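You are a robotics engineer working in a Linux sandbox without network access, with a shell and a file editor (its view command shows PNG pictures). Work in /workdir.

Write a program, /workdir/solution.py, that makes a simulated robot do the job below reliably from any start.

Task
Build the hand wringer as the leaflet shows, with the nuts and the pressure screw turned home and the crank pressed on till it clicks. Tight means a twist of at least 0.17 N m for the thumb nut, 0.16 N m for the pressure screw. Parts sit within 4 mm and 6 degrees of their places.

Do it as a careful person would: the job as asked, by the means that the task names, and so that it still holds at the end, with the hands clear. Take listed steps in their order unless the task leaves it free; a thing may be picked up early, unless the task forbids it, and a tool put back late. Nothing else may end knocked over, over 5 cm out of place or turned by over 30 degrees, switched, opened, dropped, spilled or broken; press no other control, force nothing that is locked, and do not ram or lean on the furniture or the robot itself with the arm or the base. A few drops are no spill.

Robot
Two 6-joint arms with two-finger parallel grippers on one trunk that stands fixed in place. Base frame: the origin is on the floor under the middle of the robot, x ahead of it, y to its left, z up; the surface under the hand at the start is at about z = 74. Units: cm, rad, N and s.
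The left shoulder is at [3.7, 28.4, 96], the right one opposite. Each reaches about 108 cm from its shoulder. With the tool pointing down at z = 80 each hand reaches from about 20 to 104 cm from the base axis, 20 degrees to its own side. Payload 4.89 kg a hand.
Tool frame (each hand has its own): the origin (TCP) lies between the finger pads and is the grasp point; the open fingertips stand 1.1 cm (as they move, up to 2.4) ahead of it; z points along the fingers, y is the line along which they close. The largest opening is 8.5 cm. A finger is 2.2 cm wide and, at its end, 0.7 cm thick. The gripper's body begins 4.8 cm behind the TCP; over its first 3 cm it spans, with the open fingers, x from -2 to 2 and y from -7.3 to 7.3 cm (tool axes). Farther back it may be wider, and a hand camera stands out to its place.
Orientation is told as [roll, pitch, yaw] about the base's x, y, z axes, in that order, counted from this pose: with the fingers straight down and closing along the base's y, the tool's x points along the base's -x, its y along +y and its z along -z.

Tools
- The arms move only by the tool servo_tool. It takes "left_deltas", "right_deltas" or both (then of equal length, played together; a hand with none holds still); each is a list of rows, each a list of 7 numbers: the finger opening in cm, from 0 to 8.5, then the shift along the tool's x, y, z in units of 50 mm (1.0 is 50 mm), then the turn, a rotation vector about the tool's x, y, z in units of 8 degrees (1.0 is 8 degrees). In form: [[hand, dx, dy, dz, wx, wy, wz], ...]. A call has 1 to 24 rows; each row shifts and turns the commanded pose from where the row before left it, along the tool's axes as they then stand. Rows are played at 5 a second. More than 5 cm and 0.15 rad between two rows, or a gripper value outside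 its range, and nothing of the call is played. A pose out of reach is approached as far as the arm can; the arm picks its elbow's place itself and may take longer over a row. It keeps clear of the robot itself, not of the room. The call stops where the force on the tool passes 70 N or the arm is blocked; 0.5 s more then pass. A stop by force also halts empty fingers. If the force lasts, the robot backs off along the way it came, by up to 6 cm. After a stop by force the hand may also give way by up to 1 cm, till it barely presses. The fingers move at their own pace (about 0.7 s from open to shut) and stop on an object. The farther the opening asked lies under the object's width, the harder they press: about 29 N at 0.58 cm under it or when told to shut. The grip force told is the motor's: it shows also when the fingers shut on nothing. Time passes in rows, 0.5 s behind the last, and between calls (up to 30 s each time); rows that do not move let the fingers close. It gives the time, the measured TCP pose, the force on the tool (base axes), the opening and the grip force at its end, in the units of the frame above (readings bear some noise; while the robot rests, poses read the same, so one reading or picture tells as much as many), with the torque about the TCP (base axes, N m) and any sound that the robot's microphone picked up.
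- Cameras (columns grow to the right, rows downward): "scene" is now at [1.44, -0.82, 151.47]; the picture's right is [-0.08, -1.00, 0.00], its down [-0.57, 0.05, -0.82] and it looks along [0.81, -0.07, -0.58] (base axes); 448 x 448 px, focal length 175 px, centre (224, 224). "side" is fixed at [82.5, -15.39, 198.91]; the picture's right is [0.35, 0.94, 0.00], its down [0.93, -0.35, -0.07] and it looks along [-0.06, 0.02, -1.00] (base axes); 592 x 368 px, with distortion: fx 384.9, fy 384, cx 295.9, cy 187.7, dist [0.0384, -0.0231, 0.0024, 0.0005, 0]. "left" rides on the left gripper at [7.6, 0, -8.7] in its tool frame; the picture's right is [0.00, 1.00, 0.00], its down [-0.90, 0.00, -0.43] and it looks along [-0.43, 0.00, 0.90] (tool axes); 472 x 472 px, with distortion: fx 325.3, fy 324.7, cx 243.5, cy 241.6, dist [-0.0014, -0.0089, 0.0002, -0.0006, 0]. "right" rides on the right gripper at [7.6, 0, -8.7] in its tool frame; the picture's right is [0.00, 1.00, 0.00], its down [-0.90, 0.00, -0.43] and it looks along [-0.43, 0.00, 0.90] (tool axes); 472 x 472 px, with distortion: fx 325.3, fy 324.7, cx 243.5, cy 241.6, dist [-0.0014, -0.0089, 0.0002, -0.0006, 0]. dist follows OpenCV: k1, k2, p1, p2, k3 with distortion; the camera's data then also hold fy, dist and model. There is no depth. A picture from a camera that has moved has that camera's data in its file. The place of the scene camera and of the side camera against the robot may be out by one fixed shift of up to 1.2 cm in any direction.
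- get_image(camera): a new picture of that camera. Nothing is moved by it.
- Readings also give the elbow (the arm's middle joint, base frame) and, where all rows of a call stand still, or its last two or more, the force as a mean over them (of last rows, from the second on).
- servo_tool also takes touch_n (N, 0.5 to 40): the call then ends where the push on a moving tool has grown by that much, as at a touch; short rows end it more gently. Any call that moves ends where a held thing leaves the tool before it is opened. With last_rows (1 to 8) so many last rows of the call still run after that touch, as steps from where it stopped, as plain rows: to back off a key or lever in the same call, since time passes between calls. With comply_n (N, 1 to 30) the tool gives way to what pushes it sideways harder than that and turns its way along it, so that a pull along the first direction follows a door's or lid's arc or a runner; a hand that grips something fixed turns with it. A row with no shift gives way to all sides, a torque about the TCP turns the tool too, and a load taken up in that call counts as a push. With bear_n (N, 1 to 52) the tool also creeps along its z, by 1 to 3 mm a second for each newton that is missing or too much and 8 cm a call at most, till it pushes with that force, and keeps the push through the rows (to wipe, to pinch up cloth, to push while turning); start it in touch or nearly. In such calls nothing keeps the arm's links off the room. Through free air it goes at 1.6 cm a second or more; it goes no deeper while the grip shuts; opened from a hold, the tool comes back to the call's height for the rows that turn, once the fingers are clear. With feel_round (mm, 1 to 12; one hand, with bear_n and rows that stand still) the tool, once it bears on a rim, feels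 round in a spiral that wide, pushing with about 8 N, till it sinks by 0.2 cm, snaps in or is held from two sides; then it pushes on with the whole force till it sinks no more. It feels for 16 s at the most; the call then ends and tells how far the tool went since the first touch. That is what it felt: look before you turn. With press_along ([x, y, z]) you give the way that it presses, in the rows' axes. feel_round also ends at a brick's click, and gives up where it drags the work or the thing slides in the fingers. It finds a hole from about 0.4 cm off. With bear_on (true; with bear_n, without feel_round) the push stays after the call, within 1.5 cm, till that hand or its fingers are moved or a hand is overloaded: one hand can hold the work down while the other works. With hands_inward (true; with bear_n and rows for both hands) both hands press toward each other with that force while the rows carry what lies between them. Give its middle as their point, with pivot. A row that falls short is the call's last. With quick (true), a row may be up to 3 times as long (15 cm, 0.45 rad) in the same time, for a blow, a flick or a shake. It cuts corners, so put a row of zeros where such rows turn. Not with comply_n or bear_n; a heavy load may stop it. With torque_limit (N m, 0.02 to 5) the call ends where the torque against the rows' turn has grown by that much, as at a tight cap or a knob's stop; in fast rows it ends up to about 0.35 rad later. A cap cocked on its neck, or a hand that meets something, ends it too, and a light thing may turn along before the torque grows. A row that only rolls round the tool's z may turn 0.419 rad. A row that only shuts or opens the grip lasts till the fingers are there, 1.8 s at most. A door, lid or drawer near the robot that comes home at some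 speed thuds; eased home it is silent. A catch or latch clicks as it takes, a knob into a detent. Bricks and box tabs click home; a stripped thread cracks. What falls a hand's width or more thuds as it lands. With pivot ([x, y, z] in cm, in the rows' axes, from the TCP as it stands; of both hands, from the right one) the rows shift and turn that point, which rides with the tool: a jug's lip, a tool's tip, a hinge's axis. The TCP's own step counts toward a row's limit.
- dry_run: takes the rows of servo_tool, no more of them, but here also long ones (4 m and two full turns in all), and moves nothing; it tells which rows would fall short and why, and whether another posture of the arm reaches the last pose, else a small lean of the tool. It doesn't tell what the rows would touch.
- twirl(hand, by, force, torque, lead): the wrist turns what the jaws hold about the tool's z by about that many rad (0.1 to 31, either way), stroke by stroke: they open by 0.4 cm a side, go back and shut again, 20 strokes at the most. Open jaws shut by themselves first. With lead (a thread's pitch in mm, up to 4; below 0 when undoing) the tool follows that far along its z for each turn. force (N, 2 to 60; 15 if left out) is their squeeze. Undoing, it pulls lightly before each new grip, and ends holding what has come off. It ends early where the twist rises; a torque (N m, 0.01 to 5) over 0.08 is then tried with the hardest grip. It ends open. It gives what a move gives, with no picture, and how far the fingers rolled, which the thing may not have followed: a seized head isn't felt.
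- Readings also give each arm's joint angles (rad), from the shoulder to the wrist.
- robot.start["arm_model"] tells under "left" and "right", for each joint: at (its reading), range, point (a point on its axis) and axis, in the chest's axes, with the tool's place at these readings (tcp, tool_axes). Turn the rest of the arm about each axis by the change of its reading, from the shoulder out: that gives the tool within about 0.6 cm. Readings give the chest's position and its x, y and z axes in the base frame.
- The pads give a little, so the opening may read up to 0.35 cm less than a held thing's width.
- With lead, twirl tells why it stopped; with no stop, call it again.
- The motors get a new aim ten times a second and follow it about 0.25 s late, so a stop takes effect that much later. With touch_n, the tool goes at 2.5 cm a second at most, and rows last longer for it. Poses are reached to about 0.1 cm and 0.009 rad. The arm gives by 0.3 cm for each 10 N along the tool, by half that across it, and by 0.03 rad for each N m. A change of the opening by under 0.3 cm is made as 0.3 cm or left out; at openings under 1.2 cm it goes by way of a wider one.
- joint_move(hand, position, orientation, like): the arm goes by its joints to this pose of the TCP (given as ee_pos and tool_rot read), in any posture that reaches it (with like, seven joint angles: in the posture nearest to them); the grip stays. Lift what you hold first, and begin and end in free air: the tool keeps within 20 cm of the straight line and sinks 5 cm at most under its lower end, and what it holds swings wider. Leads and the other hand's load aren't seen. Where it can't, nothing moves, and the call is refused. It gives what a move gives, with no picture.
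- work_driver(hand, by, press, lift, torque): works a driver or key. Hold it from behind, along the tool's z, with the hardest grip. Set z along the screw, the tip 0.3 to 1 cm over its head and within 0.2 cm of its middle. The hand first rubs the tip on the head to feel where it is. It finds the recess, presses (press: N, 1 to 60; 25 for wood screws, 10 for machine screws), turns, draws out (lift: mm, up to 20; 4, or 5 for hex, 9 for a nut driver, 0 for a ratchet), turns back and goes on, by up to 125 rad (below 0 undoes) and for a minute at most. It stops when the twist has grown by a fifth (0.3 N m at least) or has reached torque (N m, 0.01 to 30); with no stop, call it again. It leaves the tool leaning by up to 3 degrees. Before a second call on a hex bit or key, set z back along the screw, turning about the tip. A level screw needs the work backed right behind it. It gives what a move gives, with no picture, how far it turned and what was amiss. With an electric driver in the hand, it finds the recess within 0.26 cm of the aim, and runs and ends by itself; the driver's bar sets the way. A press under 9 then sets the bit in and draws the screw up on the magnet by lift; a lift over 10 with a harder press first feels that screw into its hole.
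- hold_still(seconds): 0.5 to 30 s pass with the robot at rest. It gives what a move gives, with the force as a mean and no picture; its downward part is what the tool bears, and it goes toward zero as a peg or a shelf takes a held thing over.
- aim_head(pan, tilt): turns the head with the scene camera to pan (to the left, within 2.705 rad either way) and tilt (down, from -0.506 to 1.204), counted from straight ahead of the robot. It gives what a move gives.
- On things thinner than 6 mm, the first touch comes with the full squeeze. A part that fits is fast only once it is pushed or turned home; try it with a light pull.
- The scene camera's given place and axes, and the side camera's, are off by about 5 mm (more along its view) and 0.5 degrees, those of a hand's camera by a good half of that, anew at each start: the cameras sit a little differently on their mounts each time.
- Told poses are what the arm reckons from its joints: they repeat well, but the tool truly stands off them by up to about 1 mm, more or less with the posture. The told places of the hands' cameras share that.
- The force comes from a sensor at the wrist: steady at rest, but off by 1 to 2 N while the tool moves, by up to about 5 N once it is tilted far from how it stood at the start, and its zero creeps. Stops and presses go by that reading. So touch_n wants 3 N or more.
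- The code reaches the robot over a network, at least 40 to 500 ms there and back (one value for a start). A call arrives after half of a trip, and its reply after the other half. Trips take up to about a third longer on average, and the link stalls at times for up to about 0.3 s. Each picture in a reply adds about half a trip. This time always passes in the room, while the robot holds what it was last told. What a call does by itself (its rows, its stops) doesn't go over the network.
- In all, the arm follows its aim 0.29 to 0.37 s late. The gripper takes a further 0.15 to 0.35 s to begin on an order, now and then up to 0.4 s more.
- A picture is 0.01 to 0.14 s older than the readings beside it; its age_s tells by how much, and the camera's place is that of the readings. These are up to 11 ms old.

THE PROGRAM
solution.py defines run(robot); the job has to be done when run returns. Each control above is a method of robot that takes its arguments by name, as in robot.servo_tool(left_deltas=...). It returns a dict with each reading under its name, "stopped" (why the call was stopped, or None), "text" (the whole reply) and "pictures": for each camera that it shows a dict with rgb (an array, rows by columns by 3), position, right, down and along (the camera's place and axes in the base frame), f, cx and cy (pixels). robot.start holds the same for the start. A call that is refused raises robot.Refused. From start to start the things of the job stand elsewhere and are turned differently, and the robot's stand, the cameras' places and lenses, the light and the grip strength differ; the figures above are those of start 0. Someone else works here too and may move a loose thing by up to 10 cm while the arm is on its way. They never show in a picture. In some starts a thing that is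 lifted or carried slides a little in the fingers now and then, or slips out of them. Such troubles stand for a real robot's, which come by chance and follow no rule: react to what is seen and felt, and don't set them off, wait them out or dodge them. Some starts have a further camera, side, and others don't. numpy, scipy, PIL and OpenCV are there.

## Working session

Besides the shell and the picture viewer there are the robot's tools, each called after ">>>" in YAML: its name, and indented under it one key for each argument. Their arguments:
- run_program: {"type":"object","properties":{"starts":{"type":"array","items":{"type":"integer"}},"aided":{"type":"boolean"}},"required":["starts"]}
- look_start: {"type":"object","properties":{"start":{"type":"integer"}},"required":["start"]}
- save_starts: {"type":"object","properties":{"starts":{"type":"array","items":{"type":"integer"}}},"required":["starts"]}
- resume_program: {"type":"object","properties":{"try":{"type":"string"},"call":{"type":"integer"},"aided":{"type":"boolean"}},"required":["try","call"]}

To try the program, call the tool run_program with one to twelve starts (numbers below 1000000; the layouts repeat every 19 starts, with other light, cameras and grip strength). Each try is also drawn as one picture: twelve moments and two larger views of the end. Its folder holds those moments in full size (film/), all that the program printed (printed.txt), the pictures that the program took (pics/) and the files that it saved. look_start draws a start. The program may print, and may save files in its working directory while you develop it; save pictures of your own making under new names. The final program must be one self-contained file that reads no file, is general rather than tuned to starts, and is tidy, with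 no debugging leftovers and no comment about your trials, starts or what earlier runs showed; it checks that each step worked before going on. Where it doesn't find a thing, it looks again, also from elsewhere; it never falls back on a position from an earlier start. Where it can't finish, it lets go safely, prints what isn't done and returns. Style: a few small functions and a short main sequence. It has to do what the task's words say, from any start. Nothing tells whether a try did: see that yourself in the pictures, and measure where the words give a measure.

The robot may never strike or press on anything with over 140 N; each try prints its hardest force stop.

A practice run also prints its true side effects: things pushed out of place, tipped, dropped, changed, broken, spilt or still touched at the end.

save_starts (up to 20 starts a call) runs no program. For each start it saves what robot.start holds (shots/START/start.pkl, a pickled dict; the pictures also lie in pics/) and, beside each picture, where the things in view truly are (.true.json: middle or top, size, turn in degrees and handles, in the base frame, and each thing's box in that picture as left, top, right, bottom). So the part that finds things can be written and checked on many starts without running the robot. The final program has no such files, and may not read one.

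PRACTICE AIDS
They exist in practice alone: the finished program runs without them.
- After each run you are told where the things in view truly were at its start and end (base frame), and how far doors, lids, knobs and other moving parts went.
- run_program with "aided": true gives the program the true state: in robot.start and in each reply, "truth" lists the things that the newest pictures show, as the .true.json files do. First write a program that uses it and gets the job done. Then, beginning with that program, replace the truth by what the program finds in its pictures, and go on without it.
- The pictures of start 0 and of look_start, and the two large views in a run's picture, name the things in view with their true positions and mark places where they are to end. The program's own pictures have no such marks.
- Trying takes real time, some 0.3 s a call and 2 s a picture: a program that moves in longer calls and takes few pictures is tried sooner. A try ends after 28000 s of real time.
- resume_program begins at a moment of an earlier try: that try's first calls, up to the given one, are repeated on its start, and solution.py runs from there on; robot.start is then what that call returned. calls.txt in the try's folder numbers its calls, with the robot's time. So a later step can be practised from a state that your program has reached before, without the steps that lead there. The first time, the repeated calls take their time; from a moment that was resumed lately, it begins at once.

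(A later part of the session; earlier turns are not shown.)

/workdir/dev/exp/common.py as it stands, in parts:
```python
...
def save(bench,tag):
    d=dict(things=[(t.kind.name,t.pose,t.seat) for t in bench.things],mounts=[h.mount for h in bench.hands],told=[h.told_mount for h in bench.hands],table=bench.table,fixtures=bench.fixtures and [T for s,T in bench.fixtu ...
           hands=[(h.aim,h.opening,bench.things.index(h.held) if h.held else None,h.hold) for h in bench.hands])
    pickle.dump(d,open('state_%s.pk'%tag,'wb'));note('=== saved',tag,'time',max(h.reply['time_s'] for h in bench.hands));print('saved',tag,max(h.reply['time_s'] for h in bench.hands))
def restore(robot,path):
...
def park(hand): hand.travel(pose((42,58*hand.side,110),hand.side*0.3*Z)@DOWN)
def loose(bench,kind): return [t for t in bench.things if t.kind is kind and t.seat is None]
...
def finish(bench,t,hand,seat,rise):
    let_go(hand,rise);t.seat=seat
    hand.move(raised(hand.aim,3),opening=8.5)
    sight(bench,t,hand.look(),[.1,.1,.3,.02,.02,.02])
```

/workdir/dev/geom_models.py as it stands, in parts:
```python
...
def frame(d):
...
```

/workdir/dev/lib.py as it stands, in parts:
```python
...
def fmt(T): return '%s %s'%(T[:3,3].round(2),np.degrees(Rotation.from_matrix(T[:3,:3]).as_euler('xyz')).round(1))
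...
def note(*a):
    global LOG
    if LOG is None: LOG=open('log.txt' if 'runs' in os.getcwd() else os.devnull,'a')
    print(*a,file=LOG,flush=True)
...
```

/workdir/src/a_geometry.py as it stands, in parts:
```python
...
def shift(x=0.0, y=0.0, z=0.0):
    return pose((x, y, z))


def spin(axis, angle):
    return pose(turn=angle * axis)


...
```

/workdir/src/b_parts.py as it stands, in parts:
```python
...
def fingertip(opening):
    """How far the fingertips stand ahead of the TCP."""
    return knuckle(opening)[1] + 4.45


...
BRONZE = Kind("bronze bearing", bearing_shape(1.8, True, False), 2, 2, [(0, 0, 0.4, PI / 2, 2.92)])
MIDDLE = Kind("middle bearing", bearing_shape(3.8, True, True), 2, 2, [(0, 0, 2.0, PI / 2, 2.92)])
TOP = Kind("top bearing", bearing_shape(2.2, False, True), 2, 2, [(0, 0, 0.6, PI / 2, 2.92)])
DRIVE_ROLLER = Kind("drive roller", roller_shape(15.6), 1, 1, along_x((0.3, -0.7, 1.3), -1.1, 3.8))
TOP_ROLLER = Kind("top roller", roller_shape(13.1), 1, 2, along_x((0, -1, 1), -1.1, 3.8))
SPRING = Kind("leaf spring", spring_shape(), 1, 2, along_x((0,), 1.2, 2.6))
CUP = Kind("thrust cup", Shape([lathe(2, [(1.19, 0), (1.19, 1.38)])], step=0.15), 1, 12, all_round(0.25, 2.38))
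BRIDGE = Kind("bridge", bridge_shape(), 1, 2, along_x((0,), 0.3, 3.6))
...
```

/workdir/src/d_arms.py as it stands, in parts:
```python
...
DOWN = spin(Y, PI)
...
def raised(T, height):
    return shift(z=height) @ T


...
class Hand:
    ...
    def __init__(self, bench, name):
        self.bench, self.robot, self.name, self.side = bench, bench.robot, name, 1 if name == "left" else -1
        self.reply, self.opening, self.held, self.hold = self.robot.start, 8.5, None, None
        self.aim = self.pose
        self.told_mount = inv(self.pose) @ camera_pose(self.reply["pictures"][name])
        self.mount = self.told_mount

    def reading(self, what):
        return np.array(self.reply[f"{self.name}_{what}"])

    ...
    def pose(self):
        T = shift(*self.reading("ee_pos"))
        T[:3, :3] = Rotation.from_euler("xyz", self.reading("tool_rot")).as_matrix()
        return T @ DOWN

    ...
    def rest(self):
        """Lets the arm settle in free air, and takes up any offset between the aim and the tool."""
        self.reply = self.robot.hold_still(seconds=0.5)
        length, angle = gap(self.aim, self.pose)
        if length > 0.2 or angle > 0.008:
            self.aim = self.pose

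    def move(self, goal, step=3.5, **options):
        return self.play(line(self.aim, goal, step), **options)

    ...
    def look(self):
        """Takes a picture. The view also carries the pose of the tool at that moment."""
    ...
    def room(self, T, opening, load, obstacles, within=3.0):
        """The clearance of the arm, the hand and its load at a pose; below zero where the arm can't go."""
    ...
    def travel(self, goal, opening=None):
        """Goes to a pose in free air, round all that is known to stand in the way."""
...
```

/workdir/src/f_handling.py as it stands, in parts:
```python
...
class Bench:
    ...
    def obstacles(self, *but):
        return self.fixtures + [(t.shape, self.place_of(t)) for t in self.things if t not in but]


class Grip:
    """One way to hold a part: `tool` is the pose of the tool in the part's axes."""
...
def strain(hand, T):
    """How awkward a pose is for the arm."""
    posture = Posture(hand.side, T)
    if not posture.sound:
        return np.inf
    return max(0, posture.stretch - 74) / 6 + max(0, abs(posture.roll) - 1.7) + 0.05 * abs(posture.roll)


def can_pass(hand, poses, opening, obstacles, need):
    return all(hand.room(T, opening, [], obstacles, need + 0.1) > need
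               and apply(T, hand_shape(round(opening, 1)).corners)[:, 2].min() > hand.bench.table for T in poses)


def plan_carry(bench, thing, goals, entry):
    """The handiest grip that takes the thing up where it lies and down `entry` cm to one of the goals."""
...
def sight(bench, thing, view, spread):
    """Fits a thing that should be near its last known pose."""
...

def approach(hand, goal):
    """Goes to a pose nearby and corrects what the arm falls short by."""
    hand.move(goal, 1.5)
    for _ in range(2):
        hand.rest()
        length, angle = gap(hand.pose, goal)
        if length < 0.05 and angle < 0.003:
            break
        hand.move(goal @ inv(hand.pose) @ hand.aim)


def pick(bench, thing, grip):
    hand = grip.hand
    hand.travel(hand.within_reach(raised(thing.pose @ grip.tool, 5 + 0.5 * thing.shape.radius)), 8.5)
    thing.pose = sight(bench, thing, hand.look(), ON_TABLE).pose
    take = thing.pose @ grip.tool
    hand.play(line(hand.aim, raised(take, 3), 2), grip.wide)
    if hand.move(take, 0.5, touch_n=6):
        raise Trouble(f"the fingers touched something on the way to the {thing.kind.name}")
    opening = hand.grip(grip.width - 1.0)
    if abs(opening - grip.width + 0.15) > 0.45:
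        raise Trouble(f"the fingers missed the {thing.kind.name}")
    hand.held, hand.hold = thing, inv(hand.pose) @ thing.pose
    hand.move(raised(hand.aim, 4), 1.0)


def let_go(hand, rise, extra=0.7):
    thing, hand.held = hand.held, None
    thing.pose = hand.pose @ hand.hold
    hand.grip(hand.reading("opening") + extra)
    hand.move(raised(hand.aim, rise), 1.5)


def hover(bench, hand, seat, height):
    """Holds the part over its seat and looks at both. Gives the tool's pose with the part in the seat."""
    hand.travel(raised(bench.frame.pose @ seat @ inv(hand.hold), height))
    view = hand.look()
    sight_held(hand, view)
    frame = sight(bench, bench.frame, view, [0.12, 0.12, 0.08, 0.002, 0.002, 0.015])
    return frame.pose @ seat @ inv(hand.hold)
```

```bash
cd /workdir && grep -A200 "^sight frame" runs/008_start1/log.txt | grep -v "view" | sed 's/ rows//; s/err \[[^]]*\]//; s/{.touch_n.: /t/' | cut -c1-170 | head -110
```

```text
sight frame [-0.05  -0.091 -0.071 -0.003  0.002 -0.001] 0.52 420 [68.5   2.31 73.93] [ -0.1  -0.2 -88.4]
    99.8 r 2  at [68.84 -8.88 96.58]  F [ 0.3  0.1 -0.9] T [0.   0.06 0.03] open 2.92/1.92 grip 31  
   102.1 r 1  at [68.77 -8.89 96.63]  F [ 0.1  0.2 -0.9] T [-0.03  0.05  0.02] open 2.92/1.92 grip 31  
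   104.4 r 1  at [68.83 -8.87 96.66]  F [ 0.3  0.2 -0.9] T [-0.02  0.04  0.02] open 2.92/1.92 grip 31  
   105.7 r 2 t20} at [68.76 -8.87 96.25]  F [ 0.5  0.1 -0.9] T [-0.01  0.08  0.02] open 2.92/1.92 grip 31  
h 12.6 real 12.62
   106.7 r 1 t20} at [68.76 -8.87 95.91]  F [ 0.2  0.1 -0.8] T [-0.01  0.04  0.03] open 2.92/1.92 grip 31  
h 12.3 real 12.28
   107.8 r 1 t20} at [68.76 -8.86 95.62]  F [ 0.2 -0.2 -0.6] T [0.05 0.04 0.03] open 2.92/1.92 grip 32  
h 12.0 real 11.99
   108.9 r 1 t20} at [68.79 -8.86 95.32]  F [1.2 0.1 0.4] T [0.05 0.05 0.04] open 2.92/1.92 grip 31  
h 11.7 real 11.69
   110.1 r 2 t20} at [68.81 -8.83 95.25]  F [0.  2.4 4.4] T [0.07 0.05 0.  ] open 2.92/1.92 grip 31  
h 11.4 real 11.62
   111.2 r 1 t20} at [68.81 -8.83 95.24]  F [-0.9  2.1 10.7] T [-0.02  0.13  0.02] open 2.92/1.92 grip 31  
h 11.1 real 11.61
   112.2 r 1 t20} at [68.83 -8.8  95.08]  F [-0.6  2.  12.8] T [0.06 0.07 0.02] open 2.92/1.92 grip 31  
h 10.8 real 11.45
   113.7 r 3 t20} at [68.83 -8.81 94.29]  F [ 1.2  2.1 13. ] T [0.07 0.02 0.02] open 2.92/1.92 grip 31  
h 10.0 real 10.66
   115.3 r 4 t20} at [68.82 -8.79 93.33]  F [ 1.3  2.  12.5] T [0.04 0.07 0.05] open 2.92/1.92 grip 31  
h 9.0 real 9.7
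   117.0 r 4 t20} at [68.84 -8.76 92.3 ]  F [ 0.9  2.1 12.7] T [0.04 0.04 0.03] open 2.92/1.92 grip 32  
h 8.0 real 8.67
   118.6 r 4 t20} at [68.83 -8.78 91.25]  F [ 0.6  1.9 13.2] T [0.03 0.03 0.03] open 2.92/1.92 grip 31  
h 7.0 real 7.62
held bronze bearing [ 0.026  0.01  -0.034 -0.001  0.011 -0.001] 0.21 139
   122.0 r 4  at [68.83 -8.78 91.24]  F [ 5.4  4.2 -7.6] T [ 0.08 -0.1   0.04] open 2.92/1.92 grip 31  
   123.7 r 4  at [68.83 -8.78 91.24]  F [ 0.8  2.1 12.4] T [0.02 0.04 0.05] open 2.92/1.92 grip 31  
   127.7 r 3  at [68.83 -8.78 91.24]  F [0.1 0.1 0.9] T [-0.02  0.02  0.02] open 3.60/3.60 grip 0  
   135.0 r 8 t10} at [ 68.82  -8.86 102.61]  F [ 0.3 -0.2 -0.4] T [ 0.04  0.05 -0.01] open 3.60/3.60 grip 0  
   139.5 r 18  at [ 41.89 -58.01 109.5 ]  F [0.5 0.1 0.5] T [-0.01  0.08  0.01] open 3.60/3.60 grip 0  
plan right 0.8
   145.2 r 24  at [44.78  4.71 86.4 ]  F [-0.8  1.  -1.7] T [-0.11 -0.19 -0.1 ] open 8.52/8.50 grip 0  
   147.1 r 5  at [45.37 15.11 82.61]  F [-1.1  1.5 -1.8] T [-0.13 -0.24 -0.18] open 8.52/8.50 grip 0  
sight bronze bearing [-0.21   0.042  0.009  0.    -0.     0.   ] 0.72 117 [46.27 15.35 74.01] [  0.    0.  -82.8]
   150.7 r 2  at [45.1  15.18 79.82]  F [-0.8  0.9 -1.5] T [-0.07 -0.17 -0.1 ] open 4.35/4.32 grip 0  
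   152.8 r 6 t6} at [45.08 15.21 76.81]  F [-1.2  1.5 -1.7] T [-0.13 -0.23 -0.16] open 4.35/4.32 grip 0  
   154.6 r 3  at [45.07 15.21 76.82]  F [-1.3  1.9 -1.6] T [-0.11 -0.26 -0.15] open 2.92/1.92 grip 30  
   156.2 r 4  at [45.09 15.17 80.81]  F [-1.   1.5 -3.2] T [-0.12 -0.22 -0.18] open 2.92/1.92 grip 29  
   160.9 r 19  at [67.05 13.47 98.63]  F [-0.9  1.1 -3. ] T [-0.1  -0.19 -0.11] open 2.92/1.92 grip 29  
held bronze bearing [ 0.055 -0.003  0.037 -0.003  0.048 -0.   ] 0.64 135
sight frame [-0.043  0.147 -0.08   0.002 -0.003 -0.002] 0.47 229 [68.51  2.55 73.92] [  0.2   0.1 -88.4]
   163.9 r 2  at [66.9  13.61 96.63]  F [-1.   1.  -2.6] T [-0.11 -0.17 -0.1 ] open 2.92/1.92 grip 30  
   166.3 r 1  at [67.01 13.69 96.72]  F [-0.6  1.2 -2.8] T [-0.12 -0.15 -0.13] open 2.92/1.92 grip 29  
   168.7 r 1  at [67.01 13.68 96.68]  F [-0.9  1.4 -2.7] T [-0.15 -0.17 -0.16] open 2.92/1.92 grip 30  
   169.9 r 2 t20} at [66.95 13.61 96.19]  F [-1.1  1.1 -2.6] T [-0.11 -0.17 -0.11] open 2.92/1.92 grip 30  
h 12.6 real 12.5
   171.0 r 1 t20} at [66.95 13.6  95.97]  F [-1.   1.2 -2.6] T [-0.12 -0.15 -0.12] open 2.92/1.92 grip 29  
h 12.3 real 12.28
   172.0 r 1 t20} at [66.99 13.62 95.6 ]  F [-0.9  1.1 -2.7] T [-0.1  -0.15 -0.12] open 2.92/1.92 grip 30  
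h 12.0 real 11.91
   173.0 r 1 t20} at [66.97 13.61 95.34]  F [-0.1  1.4 -2.4] T [-0.14 -0.17 -0.13] open 2.92/1.92 grip 30  
h 11.7 real 11.65
   174.3 r 2 t20} at [66.98 13.61 95.31]  F [-0.3  0.9  3.8] T [-0.15 -0.12 -0.13] open 2.92/1.92 grip 29  
h 11.4 real 11.62
   175.3 r 1 t20} at [66.97 13.61 95.3 ]  F [-0.6  0.7  8.9] T [-0.14 -0.27 -0.11] open 2.92/1.92 grip 29  
h 11.1 real 11.61
   176.4 r 1 t20} at [66.99 13.6  95.28]  F [-1.2  0.  11.6] T [-0.13 -0.35 -0.11] open 2.92/1.92 grip 30  
h 10.8 real 11.59
   177.8 r 3 t20} at [67.   13.61 94.48]  F [-1.2  0.2 12. ] T [-0.15 -0.34 -0.14] open 2.92/1.92 grip 30  
h 10.0 real 10.79
   179.5 r 4 t20} at [66.99 13.61 93.49]  F [-1.4 -0.1 11.8] T [-0.19 -0.35 -0.18] open 2.92/1.92 grip 29  
h 9.0 real 9.8
   181.2 r 4 t20} at [66.98 13.61 92.5 ]  F [-1.8 -0.4 11.7] T [-0.13 -0.4  -0.14] open 2.92/1.92 grip 29  
h 8.0 real 8.81
   182.8 r 4 t20} at [66.98 13.62 91.52]  F [-1.6 -0.2 11.8] T [-0.15 -0.37 -0.17] open 2.92/1.92 grip 30  
h 7.0 real 7.83
   184.5 r 4 t20} at [66.99 13.62 90.54]  F [-1.6  0.3 11.8] T [-0.17 -0.38 -0.18] open 2.92/1.92 grip 30  
h 6.0 real 6.85
   186.1 r 4 t20} at [66.98 13.62 89.48]  F [-1.3  0.2 11.6] T [-0.18 -0.37 -0.18] open 2.92/1.92 grip 29  
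h 5.0 real 5.79
   187.8 r 4 t20} at [66.96 13.6  88.53]  F [ 0.5  0.4 11.8] T [-0.15 -0.36 -0.17] open 2.92/1.92 grip 29  
h 4.0 real 4.84
   189.5 r 4 t20} at [66.98 13.62 87.49]  F [-1.4 -1.8 12. ] T [-0.18 -0.34 -0.17] open 2.92/1.92 grip 30  
h 3.0 real 3.8
   191.1 r 4 t20} at [66.96 13.61 86.5 ]  F [ 0.  0. 12.] T [-0.14 -0.35 -0.16] open 2.92/1.92 grip 29  
h 2.0 real 2.81
   192.7 r 4 t20} at [66.97 13.62 85.53]  F [ 0.4 -1.4 11.9] T [-0.19 -0.37 -0.19] open 2.92/1.92 grip 30  
h 1.0 real 1.84
   194.4 r 4 t20} at [66.98 13.61 84.56]  F [ 0.6 -0.2 12.1] T [-0.15 -0.31 -0.15] open 2.92/1.92 grip 29  
h 0.0 real 0.87
held bronze bearing [ 0.011 -0.    -0.025  0.    -0.007  0.002] 0.43 135
   200.5 r 3  at [66.98 13.61 84.55]  F [-0.8  1.3 -1.3] T [-0.14 -0.13 -0.13] open 3.55/3.60 grip 0  
   207.9 r 8 t10} at [67.13 13.68 95.75]  F [-0.9  1.4 -2.1] T [-0.13 -0.24 -0.16] open 3.55/3.60 grip 0  
```

```bash
cd /workdir
cat >> dev/exp/common.py <<'E'
def press(hand,goal,way=-Z,limit=35,near=0.3):
    idle=hand.reading('wrist_force')@way
    def short(): return (goal[:3,3]-hand.pose[:3,3])@way
    for k in range(14):
        before=short()
        s=hand.move(shift(*way*(max(before,0)+0.25 if k==0 else np.clip(before,0,0.2)+0.2))@hand.aim,0.4,touch_n=limit)
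        force=idle-hand.reading('wrist_force')@way
        note('   press short',round(short(),2),'force',round(force,1))
        if s or force>limit or (short()<near and before-short()<0.07): break
    hand.move(hand.pose)
    return short()
def put(bench,kind,seat,drop,entry,k=0,limit=30):
    t=loose(bench,kind)[k];note('=====',kind.name)
    goals=[bench.frame.pose@raised(seat,drop)@spin(Z,2*PI*k/kind.turns) for k in range(kind.turns)]
    grip,goal=plan_carry(bench,t,goals,entry);hand=grip.hand
    note('plan',hand.name,grip.lean,fmt(grip.tool))
    rel=inv(bench.frame.pose)@goal
    for h in bench.hands:
        if h is not hand and h.aim[1,3]*h.side<50: park(h)
    pick(bench,t,grip)
    T=hover(bench,hand,rel,entry+1.5)
    hand.move(raised(T,entry),1.5)
    s=hand.move(raised(T,0.6),0.3,touch_n=4) or hand.move(raised(T,-0.3),0.12,touch_n=4)
    note('stop',bool(s),'at',(hand.pose[:3,3]-T[:3,3]).round(2))
    return t,hand,T,raised(rel,-drop)
def push_home(bench,t,seat,drop):
    opts=[]
    for hand,flip,lean in itertools.product(bench.hands,(0,PI),(-.8,.8)):
        g=Grip(hand,t.kind.grips[0],flip,lean);T=bench.frame.pose@seat@g.tool
        P=[raised(T,h) for h in np.linspace(0,drop+8,8)]
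        c=strain(hand,P[0])+strain(hand,P[-1])+(hand.aim[1,3]*hand.side>50)
        if c<np.inf and can_pass(hand,P,g.wide,bench.obstacles(t),0.1): opts.append((c,g))
    g=min(opts,key=lambda o:o[0])[1];hand=g.hand;note('regrip',hand.name,g.lean)
    for h in bench.hands:
        if h is not hand and h.aim[1,3]*h.side<50: park(h)
    hand.travel(raised(bench.frame.pose@seat@g.tool,14),g.wide)
    v=hand.look();F=sight(bench,bench.frame,v,[0.12, 0.12, 0.08, 0.002, 0.002, 0.015]).pose
    sight(bench,t,v,[.05,.05,.5,.005,.005,.005])
    T=F@seat@g.tool
    hand.move(raised(T,drop),0.5,touch_n=6);hand.grip(g.width-1)
    press(hand,T);hand.grip(g.wide);t.seat=seat
    sight(bench,t,hand.look(),[.05,.05,.5,.005,.005,.005])
    hand.move(raised(T,14),2,touch_n=8)
E
sed -i 's/\[(0, 0, 0.6, PI \/ 2, 2.92)\]/[(0, 0, 1.0, PI \/ 2, 2.92)]/' src/b_parts.py
python3 - <<'E'
s=open('/workdir/src/f_handling.py').read()
a=s.index('def approach');b=s.index('def pick(')
open('/workdir/src/f_handling.py','w').write(s[:a]+s[b:])
E
cat > solution.py <<'E'
exec(open('/workdir/dev/exp/common.py').read())
def run(robot):
    b=restore(robot,'/workdir/runs/007_start1/state_0.pk')
    try:
        for n,(kind,seat,drop,entry) in enumerate([(BRONZE,shift(11.2,0,6.9),8,5),(BRONZE,shift(-11.2,0,6.9),8,5),
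            (DRIVE_ROLLER,shift(z=8.65),0,14.5),(MIDDLE,shift(11.2,0,8.7),5,6.2),(MIDDLE,shift(-11.2,0,8.7),5,6.2),(TOP_ROLLER,shift(z=12.45),0,10.5),
            (TOP,shift(11.2,0,12.5),0,7.3),(TOP,shift(-11.2,0,12.5),0,7.3),(SPRING,shift(z=14.2),0,8),(CUP,shift(z=16.8),0,1.5),(BRIDGE,shift(z=19.2),0,3.3)]):
            t,hand,T,seat=put(b,kind,seat,drop,entry)
            if drop:
                hand.move(raised(T,-.4),.4,touch_n=35);hand.move(hand.pose);drop+=hand.pose[2,3]-T[2,3]
                let_go(hand,entry);t.seat=raised(seat,drop)
                push_home(b,t,seat,drop)
            else:
                press(hand,T,limit=25 if kind is TOP else 12)
                finish(b,t,hand,seat,entry)
            save(b,str(n+1))
    except Exception:
        traceback.print_exc(file=sys.stdout)
E
```

```text
(no output)
```

>>> resume_program:
  try: "runs/007_start1"
  call: 45
  aided: true

```text
start 1: the program ran to its end; ended at 553 s after 236 calls; force stops 0; side effects: wr leaf is still touched; wr cup is still touched; wr mid1 does not stay where it was left; wr upper does not stay where it was left; wr top2 does not stay where it was left; picture: runs/009_start1/film.png
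truly, at the start (base frame, cm): wringer frame middle [68.6, 2.4, 84.9], turned -88.0 degrees; drip pan middle [48.8, -28.8, 74.9], turned 6.0 degrees; bronze bearing middle [46.5, 15.3, 74.9], turned -83.0 degrees; bronze bearing middle [43.5, -18.8, 74.9], turned -106.0 degrees; middle bearing middle [50.5, -10.5, 75.9], turned -165.0 degrees; middle bearing middle [49.5, 9.3, 75.9], turned -81.0 degrees; top bearing middle [42.2, 4.1, 75.1], turned -89.0 degrees; top bearing middle [43.4, -11.9, 75.1], turned -109.0 degrees; drive roller middle [59.1, 22.0, 76.7], turned 90.0 degrees; top roller middle [57.8, 29.0, 76.7], turned -90.0 degrees; leaf spring middle [59.7, 54.5, 75.6], turned 139.0 degrees; thrust cup middle [83.4, -35.8, 74.7], turned 169.0 degrees; top bridge middle [57.2, 38.8, 75.0], turned 1.0 degrees; feed board middle [56.9, -36.7, 74.5], turned -1.0 degrees; feed board middle [64.4, -49.0, 74.5], turned 4.0 degrees; thumb nut middle [39.7, 14.5, 74.7], turned -106.0 degrees
truly, at the end (base frame, cm): wringer frame middle [68.6, 2.4, 84.9], turned -88.0 degrees; drip pan middle [68.7, 2.4, 76.5], turned 92.0 degrees; bronze bearing middle [68.3, 13.6, 81.9], turned -88.0 degrees; bronze bearing middle [69.0, -8.8, 81.9], turned -88.0 degrees; middle bearing middle [68.9, -8.7, 93.0], turned 92.0 degrees; middle bearing middle [68.3, 13.6, 84.7], turned -88.0 degrees; top bearing middle [68.3, 13.6, 89.3], turned -88.0 degrees; top bearing middle [69.1, -8.7, 96.3], turned -88.0 degrees; drive roller middle [68.5, 1.1, 82.8], turned 1.0 degrees; top roller middle [68.6, 3.5, 91.0], turned -58.0 degrees; leaf spring middle [68.7, 2.3, 95.5], turned 92.0 degrees; thrust cup middle [68.8, 2.7, 97.3], turned -160.0 degrees; top bridge middle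 [57.2, 38.8, 75.0], turned 1.0 degrees; feed board middle [56.9, -36.7, 74.5], turned -1.0 degrees; feed board middle [64.4, -49.0, 74.5], turned 4.0 degrees; thumb nut middle [39.7, 14.5, 74.7], turned -106.0 degrees
saved 1 137.6
saved 2 202.8
saved 3 247.8
saved 4 312.3
saved 5 385.1
saved 6 421.0
saved 7 454.0
saved 8 488.4
saved 9 526.5
Traceback (most recent call last):
  File "solution.py", line 8, in run
    t,hand,T,seat=put(b,kind,seat,drop,entry)
                  ~~~^^^^^^^^^^^^^^^^^^^^^^^^
  File "<string>", line 71, in put
  File "/workdir/src/f_handling.py", line 130, in hover
    hand.travel(raised(bench.frame.pose @ seat @ inv(hand.hold), height))
    ~~~~~~~~~~~^^^^^^^^^^^^^^^^^^^^^^^^^^^^^^^^^^^^^^^^^^^^^^^^^^^^^^^^^^
  File "/workdir/src/d_arms.py", line 185, in travel
    raise Trouble(f"the {self.name} hand was held up on its way ({stopped})")
<run_path>.Trouble: the right hand was held up on its way (None)
```

```bash
cd /workdir && cat > dev/lg.sh <<'E'
#!/bin/bash
# lg.sh run from-pattern nth lines : compact log
awk -v p="$2" -v n="$3" '$0~p{c++} c>=n' /workdir/runs/$1_*/log.txt | grep -v "  view" | sed 's/ rows//; s/err \[[^]]*\]//; s/{.touch_n.: /t/; s/  */ /g; s/stopped in row/STOP/; s/(right hand): //; s/(left hand): //; s/the force on the tool changed.*/touch/' | cut -c1-${5:-150} | head -${4:-60}
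E
chmod +x dev/lg.sh; dev/lg.sh 009 "===== middle" 1 50; echo ......; dev/lg.sh 009 "===== drive" 1 30 | tail -19; echo ....; tail -8 runs/009_start1/log.txt | cut -c1-200
```

```text
===== middle bearing
plan right 0 [0. 0. 4.38] [180. 0. 90.]
 252.9 l 19 at [ 41.87 58.11 109.88] F [-0.3 0. -0.4] T [ 0.02 -0.06 0.02] open 8.52/8.50 grip 0 
 257.2 r 17 at [ 50.21 -10.63 84.98] F [ 0. -0.4 0.2] T [0.07 0. 0.02] open 8.48/8.50 grip 0 
sight middle bearing [ 0.059 0.012 0.016 0.001 -0. -0.004] 0.57 127 [ 50.41 -10.48 74.02] [ -0. 0. -164.9]
 260.7 r 2 at [ 50.39 -10.45 81.42] F [ 0.2 -0.2 0. ] T [0.04 0.03 0.03] open 4.28/4.32 grip 0 
 262.8 r 6 t6} at [ 50.43 -10.51 78.41] F [0.4 0.1 0.6] T [-0.02 0.05 0.03] open 4.28/4.32 grip 0 
 264.6 r 3 at [ 50.44 -10.51 78.42] F [0.4 0.2 0.4] T [-0.02 0.03 0.03] open 2.92/1.92 grip 31 
 266.3 r 4 at [ 50.36 -10.43 82.43] F [-0.1 0. -0.2] T [ 0.01 -0.01 0. ] open 2.92/1.92 grip 31 
 272.1 r 24 at [ 68.83 -8.75 101.75] F [-0.1 0. 0.4] T [ 0.02 -0.02 0.03] open 2.92/1.92 grip 30 
 273.3 r 2 at [68.86 -8.73 99.8 ] F [0.3 0.1 0.6] T [0. 0.04 0.04] open 2.92/1.92 grip 31 
held middle bearing [ 0.009 -0.016 -0.048 0.001 0.013 -0.001] 0.58 166
sight frame [-0.056 -0.062 -0.089 -0.003 0.004 -0.001] 0.5 383 [68.49 2.34 73.91] [ -0.2 -0.2 -88.4]
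 276.4 r 2 at [68.85 -8.73 98.16] F [0.4 0.3 0.3] T [-0.03 0.06 0.03] open 2.92/1.92 grip 31 
 278.5 r 19 t4} at [68.84 -8.75 96.93] F [0.5 0.1 0.7] T [0.03 0. 0. ] open 2.92/1.92 grip 32 STOP 7 touch
stop True at [0.01 0.07 4.93]
 282.1 r 14 t35} at [69.02 -8.72 93.02] F [ 0.3 1.8 25.7] T [-0.1 -0.03 0.01] open 2.87/1.92 grip 30 
 283.3 r 1 at [69.02 -8.72 92.92] F [-0.1 0.1 -0.4] T [-0.04 0.22 0.03] open 2.87/1.92 grip 29 
 285.1 r 3 at [69.01 -8.72 93. ] F [ 0.2 -0.3 0.1] T [0.06 0.03 0.02] open 3.60/3.57 grip 0 
 287.0 r 5 at [69.03 -8.72 99.22] F [ 0.2 -0.3 -0.4] T [0.06 0.03 0.01] open 3.60/3.57 grip 0 
regrip right -0.8
 289.3 r 7 at [ 67.8 -8.74 101.19] F [-1.1 1.3 -2.3] T [-0.11 -0.29 -0.15] open 4.28/4.32 grip 0 
sight frame [-0.008 0.02 -0.09 -0. 0. -0. ] 0.31 246 [68.54 2.42 73.91] [ -0. -0. -88.3]
sight middle bearing [-0.014 0.025 -0.46 0. -0. -0.001] 0.06 99 [68.87 -8.77 88.16] [-0. -0. 91.6]
 295.3 r 17 t6} at [67.8 -8.78 93.1 ] F [-1. 1.1 -1.5] T [-0.1 -0.18 -0.11] open 4.28/4.32 grip 0 
 297.2 r 3 at [67.8 -8.78 93.09] F [-0.7 1.6 -1.4] T [ 0. -0.09 0.04] open 2.92/1.92 grip 30 
 301.4 r 16 t35} at [67.62 -8.78 87.45] F [-2. 1.7 -1.7] T [-0.12 -0.16 -0.14] open 2.04/1.92 grip 4 STOP 16 the held thing left the tool; the command
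 press short 0.39 force -0.3
 302.5 r 1 at [67.63 -8.78 87.45] F [-3.1 1.5 -1.8] T [-0.13 -0.56 -0.13] open 2.04/1.92 grip 18 
 304.3 r 3 at [67.67 -8.8 87.54] F [-1. 1.5 -1.9] T [-0.15 -0.22 -0.16] open 4.35/4.32 grip 0 
sight middle bearing [-0.003 -0.055 0.505 0. 0. 0.002] 0.31 69 [68.88 -8.85 83.2 ] [ 0. -0. 91.8]
 312.3 r 7 t8} at [ 67.71 -8.81 101.17] F [-1.2 1.6 -2.5] T [-0.15 -0.32 -0.2 ] open 4.35/4.32 grip 0 
=== saved 4 time 312.3
===== middle bearing
plan left 0 [-0. -0. 4.38] [-180. 0. -90.]
 316.8 r 18 at [ 41.94 -58.02 110.05] F [0.6 0.2 0.2] T [-0.01 0.09 0.02] open 4.35/4.32 grip 0 
 321.3 l 18 at [49.49 9.46 84.77] F [-0.7 0.6 -0.3] T [-0.1 -0.08 0.02] open 8.52/8.50 grip 0 
sight middle bearing [ 0.007 -0.013 0.028 -0. -0. 0.003] 0.58 133 [49.5 9.35 74.03] [ 0. -0. -81.1]
 324.8 l 2 at [49.5 9.38 81.42] F [-1. 0.1 0. ] T [-0.03 -0.13 0.01] open 4.35/4.32 grip 0 
 326.8 l 6 t6} at [49.54 9.37 78.43] F [-0.2 -0.3 0.2] T [ 0.07 -0.02 0.02] open 4.35/4.32 grip 0 
 328.7 l 3 at [49.53 9.38 78.44] F [-0.4 -0.2 0.2] T [ 0.05 -0.02 0.02] open 2.92/1.92 grip 28 
 330.4 l 4 at [49.52 9.37 82.45] F [-0.7 -0.1 -0.2] T [ 0. -0.07 -0.01] open 2.92/1.92 grip 28 
 334.9 l 18 at [68.25 13.76 99.84] F [-0.6 0. 0.1] T [ 0.02 -0.08 0.01] open 2.92/1.92 grip 28 
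held middle bearing [ 0.041 0.01 -0.077 0.002 0.004 0.002] 0.53 174
sight frame [-0.002 -0.06 -0.03 -0.002 0.003 -0.003] 0.46 412 [68.55 2.34 73.97] [ -0.2 -0.1 -88.4]
 338.0 l 2 at [68.39 13.69 98.19] F [-0.2 0.5 0.1] T [-0.08 -0.03 -0.01] open 2.92/1.92 grip 28 
 340.1 l 19 t4} at [68.36 13.67 96.97] F [-0.3 -0.1 -0.2] T [-0.06 -0.15 0.01] open 2.92/1.92 grip 28 STOP 7 touch
stop True at [-0.01 0.09 4.98]
 343.8 l 14 t35} at [68.45 13.6 92.69] F [-4.5 2.3 21.4] T [ 0.02 0.06 -0.02] open 2.92/1.92 grip 29 
 345.0 l 1 at [68.45 13.6 92.69] F [-0.2 0.5 -2.9] T [-0.08 -0.28 0. ] open 2.92/1.92 grip 28 
......
 224.8 l 1 at [68.71 1.99 98.38] F [-0.8 0.4 -4.5] T [-0.08 -0.1 0. ] open 3.81/2.80 grip 28 
 230.6 l 24 t4} at [68.76 1.92 91.21] F [ 0. -0.2 -4.2] T [0.01 0. 0.01] open 3.76/2.80 grip 28 
 236.0 l 23 t4} at [68.78 1.91 84.26] F [-0.1 -0.3 -4.7] T [ 0.02 -0.01 0.02] open 3.76/2.80 grip 28 
 238.1 l 8 t4} at [68.77 1.9 83.98] F [-0.5 -0.1 -2.5] T [-0.01 -0.06 0.01] open 3.76/2.80 grip 28 STOP 6 touch
stop True at [ 0.16 -0.09 0.1 ]
 239.1 l 1 t12} at [68.77 1.9 83.98] F [-1.9 0.7 3.2] T [ 0.02 -0.03 -0.01] open 3.76/2.80 grip 28 
 press short 0.1 force 5.7
 240.2 l 1 at [68.77 1.9 83.98] F [-0.5 0. -2.9] T [-0.06 -0.09 -0.02] open 3.76/2.80 grip 28 
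 242.0 l 3 at [68.76 1.9 83.98] F [-0.8 0. -0.1] T [-0.01 -0.09 0. ] open 4.52/4.46 grip 0 
 244.9 l 10 at [68.72 1.98 98.5 ] F [ 0. 0.4 -1.1] T [-0.07 -0.01 -0.02] open 4.52/4.46 grip 0 
 246.5 l 1 at [ 68.71 2. 101.52] F [-1. -0.3 0. ] T [ 0.04 -0.12 -0.02] open 8.52/8.50 grip 0 
sight drive roller [-0.094 -0.019 0.098 0.006 0.001 -0. ] 0.57 142 [68.46 2.38 82.75] [ -0. 0.4 -88.3]
=== saved 3 time 247.8
===== middle bearing
plan right 0 [0. 0. 4.38] [180. 0. 90.]
 252.9 l 19 at [ 41.87 58.11 109.88] F [-0.3 0. -0.4] T [ 0.02 -0.06 0.02] open 8.52/8.50 grip 0 
 257.2 r 17 at [ 50.21 -10.63 84.98] F [ 0. -0.4 0.2] T [0.07 0. 0.02] open 8.48/8.50 grip 0 
sight middle bearing [ 0.059 0.012 0.016 0.001 -0. -0.004] 0.57 127 [ 50.41 -10.48 74.02] [ -0. 0. -164.9]
 260.7 r 2 at [ 50.39 -10.45 81.42] F [ 0.2 -0.2 0. ] T [0.04 0.03 0.03] open 4.28/4.32 grip 0 
....
  view 32 right tool-vs-reading [-0.005 -0.038  0.01 ] [ 0.0012 -0.0003 -0.0005]
sight thrust cup [-0.063 -0.036 -0.01  -0.    -0.     0.   ] 0.64 34 [ 83.32 -35.74  73.99] [-0. -0.  0.]
   540.5 r 2 rows  at [ 83.4  -35.72  79.84] err [0.08 0.02 0.18] F [-0.3  0.1  0.9] T [ 0.   -0.04  0.03] open 3.81/3.78 grip 0  
   542.5 r 6 rows {'touch_n': 6} at [ 83.42 -35.72  76.83] err [0.1  0.02 0.17] F [0.1 0.2 0.8] T [-0.01  0.02  0.03] open 3.81/3.78 grip 0  
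   544.4 r 3 rows  at [ 83.42 -35.73  76.84] err [0.1  0.01 0.18] F [-0.2  0.2  1. ] T [-0.01  0.01  0.04] open 2.36/1.38 grip 27  
   546.1 r 4 rows  at [ 83.36 -35.73  80.78] err [0.04 0.01 0.12] F [ 0.5  0.3 -0.3] T [-0.02  0.06 -0.01] open 2.36/1.38 grip 28  
   551.9 r 24 rows  at [68.71  2.77 99.31] err [0.08 0.31 2.66] F [-3.1  4.8 46.2] T [-0.7   0.03  0.04] open 2.40/1.38 grip 28  
   553.0 r 1 rows  at [68.76  2.77 99.27] err [0.13 0.31 2.62] F [-1.5  5.  45.8] T [-0.7   0.04  0.02] open 2.40/1.38 grip 28  
```

```bash
cd /workdir
python3 - <<'E'
s=open('/workdir/src/d_arms.py').read()
s=s.replace('''        length, angle = gap(self.aim, self.pose)
        if length > 0.2 or angle > 0.008:
            self.aim = self.pose
''','''        self.aim = self.pose
''')
open('/workdir/src/d_arms.py','w').write(s)
E
cat >> dev/exp/common.py <<'E'
def poke(point,yaw,lean):
    "tool pose whose lowest shut fingertip edge is at the point"
    return pose(point,yaw*Z)@spin(Y,lean)@DOWN@shift(-1.1*np.sign(lean),0,-fingertip(0))
def push_home(bench,t,seat,drop):
    opts=[];top=t.shape.high[2]-0.19*(t.kind is not TOP)
    for hand,yaw,lean in itertools.product(bench.hands,(0,PI),(-.87,.87)):
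        G=poke((0,0,top),yaw,lean);G=shift(x=-.3*np.sign(G[0,2]))@G
        T=bench.frame.pose@seat@G
        P=[raised(T,h) for h in np.linspace(0,drop+3,8)]
        c=strain(hand,P[0])+strain(hand,P[-1])+(hand.aim[1,3]*hand.side>50)
        ok=c<np.inf and can_pass(hand,P,0,bench.obstacles(t),0.05)
        note('  opt',hand.name,yaw,lean,round(c,2),ok,[round(hand.room(p,0,[],bench.obstacles(t)),2) for p in P])
        if ok: opts.append((c,hand,G))
    _,hand,G=min(opts,key=lambda o:o[0])
    for h in bench.hands:
        if h is not hand and h.aim[1,3]*h.side<50: park(h)
    hand.travel(raised(bench.frame.pose@seat@G,drop+3),0)
    v=hand.look();F=sight(bench,bench.frame,v,[0.12, 0.12, 0.08, 0.002, 0.002, 0.015]).pose
    sight(bench,t,v,[.05,.05,.5,.005,.005,.005])
    T=F@seat@G
    hand.move(raised(T,drop+1),1)
    press(hand,T,limit=40);t.seat=seat
    hand.move(raised(hand.aim,2),1)
    sight(bench,t,hand.look(),[.05,.05,.5,.005,.005,.005])
    hand.move(raised(T,drop+3),2,touch_n=8)
E
cat > solution.py <<'E'
exec(open('/workdir/dev/exp/common.py').read())
def run(robot):
    b=restore(robot,'/workdir/runs/009_start1/state_3.pk')
    try:
        for n,(kind,seat,drop,entry) in enumerate([(MIDDLE,shift(11.2,0,8.7),9,2.2),(MIDDLE,shift(-11.2,0,8.7),9,2.2),(TOP_ROLLER,shift(z=12.5),0,10.5),
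            (TOP,shift(11.2,0,12.5),5.2,2.2),(TOP,shift(-11.2,0,12.5),5.2,2.2),(SPRING,shift(z=14.2),0,8),(CUP,shift(z=16.8),0,1.5),(BRIDGE,shift(z=19.2),0,3.3)]):
            t,hand,T,seat=put(b,kind,seat,drop,entry)
            if drop:
                hand.move(raised(T,-.6),.2,touch_n=14);hand.move(hand.pose);drop+=hand.pose[2,3]-T[2,3]
                let_go(hand,entry+2);t.seat=raised(seat,drop)
                push_home(b,t,seat,drop)
            else:
                assert press(hand,T,limit=14)<1
                finish(b,t,hand,seat,entry)
            save(b,str(n+4))
    except Exception:
        traceback.print_exc(file=sys.stdout)
E
grep -nE " (247.8|248.0|248.1) s" runs/009_start1/calls.txt
```

```text
127:127 247.8 s hold_still
128:128 248.1 s get_image
```

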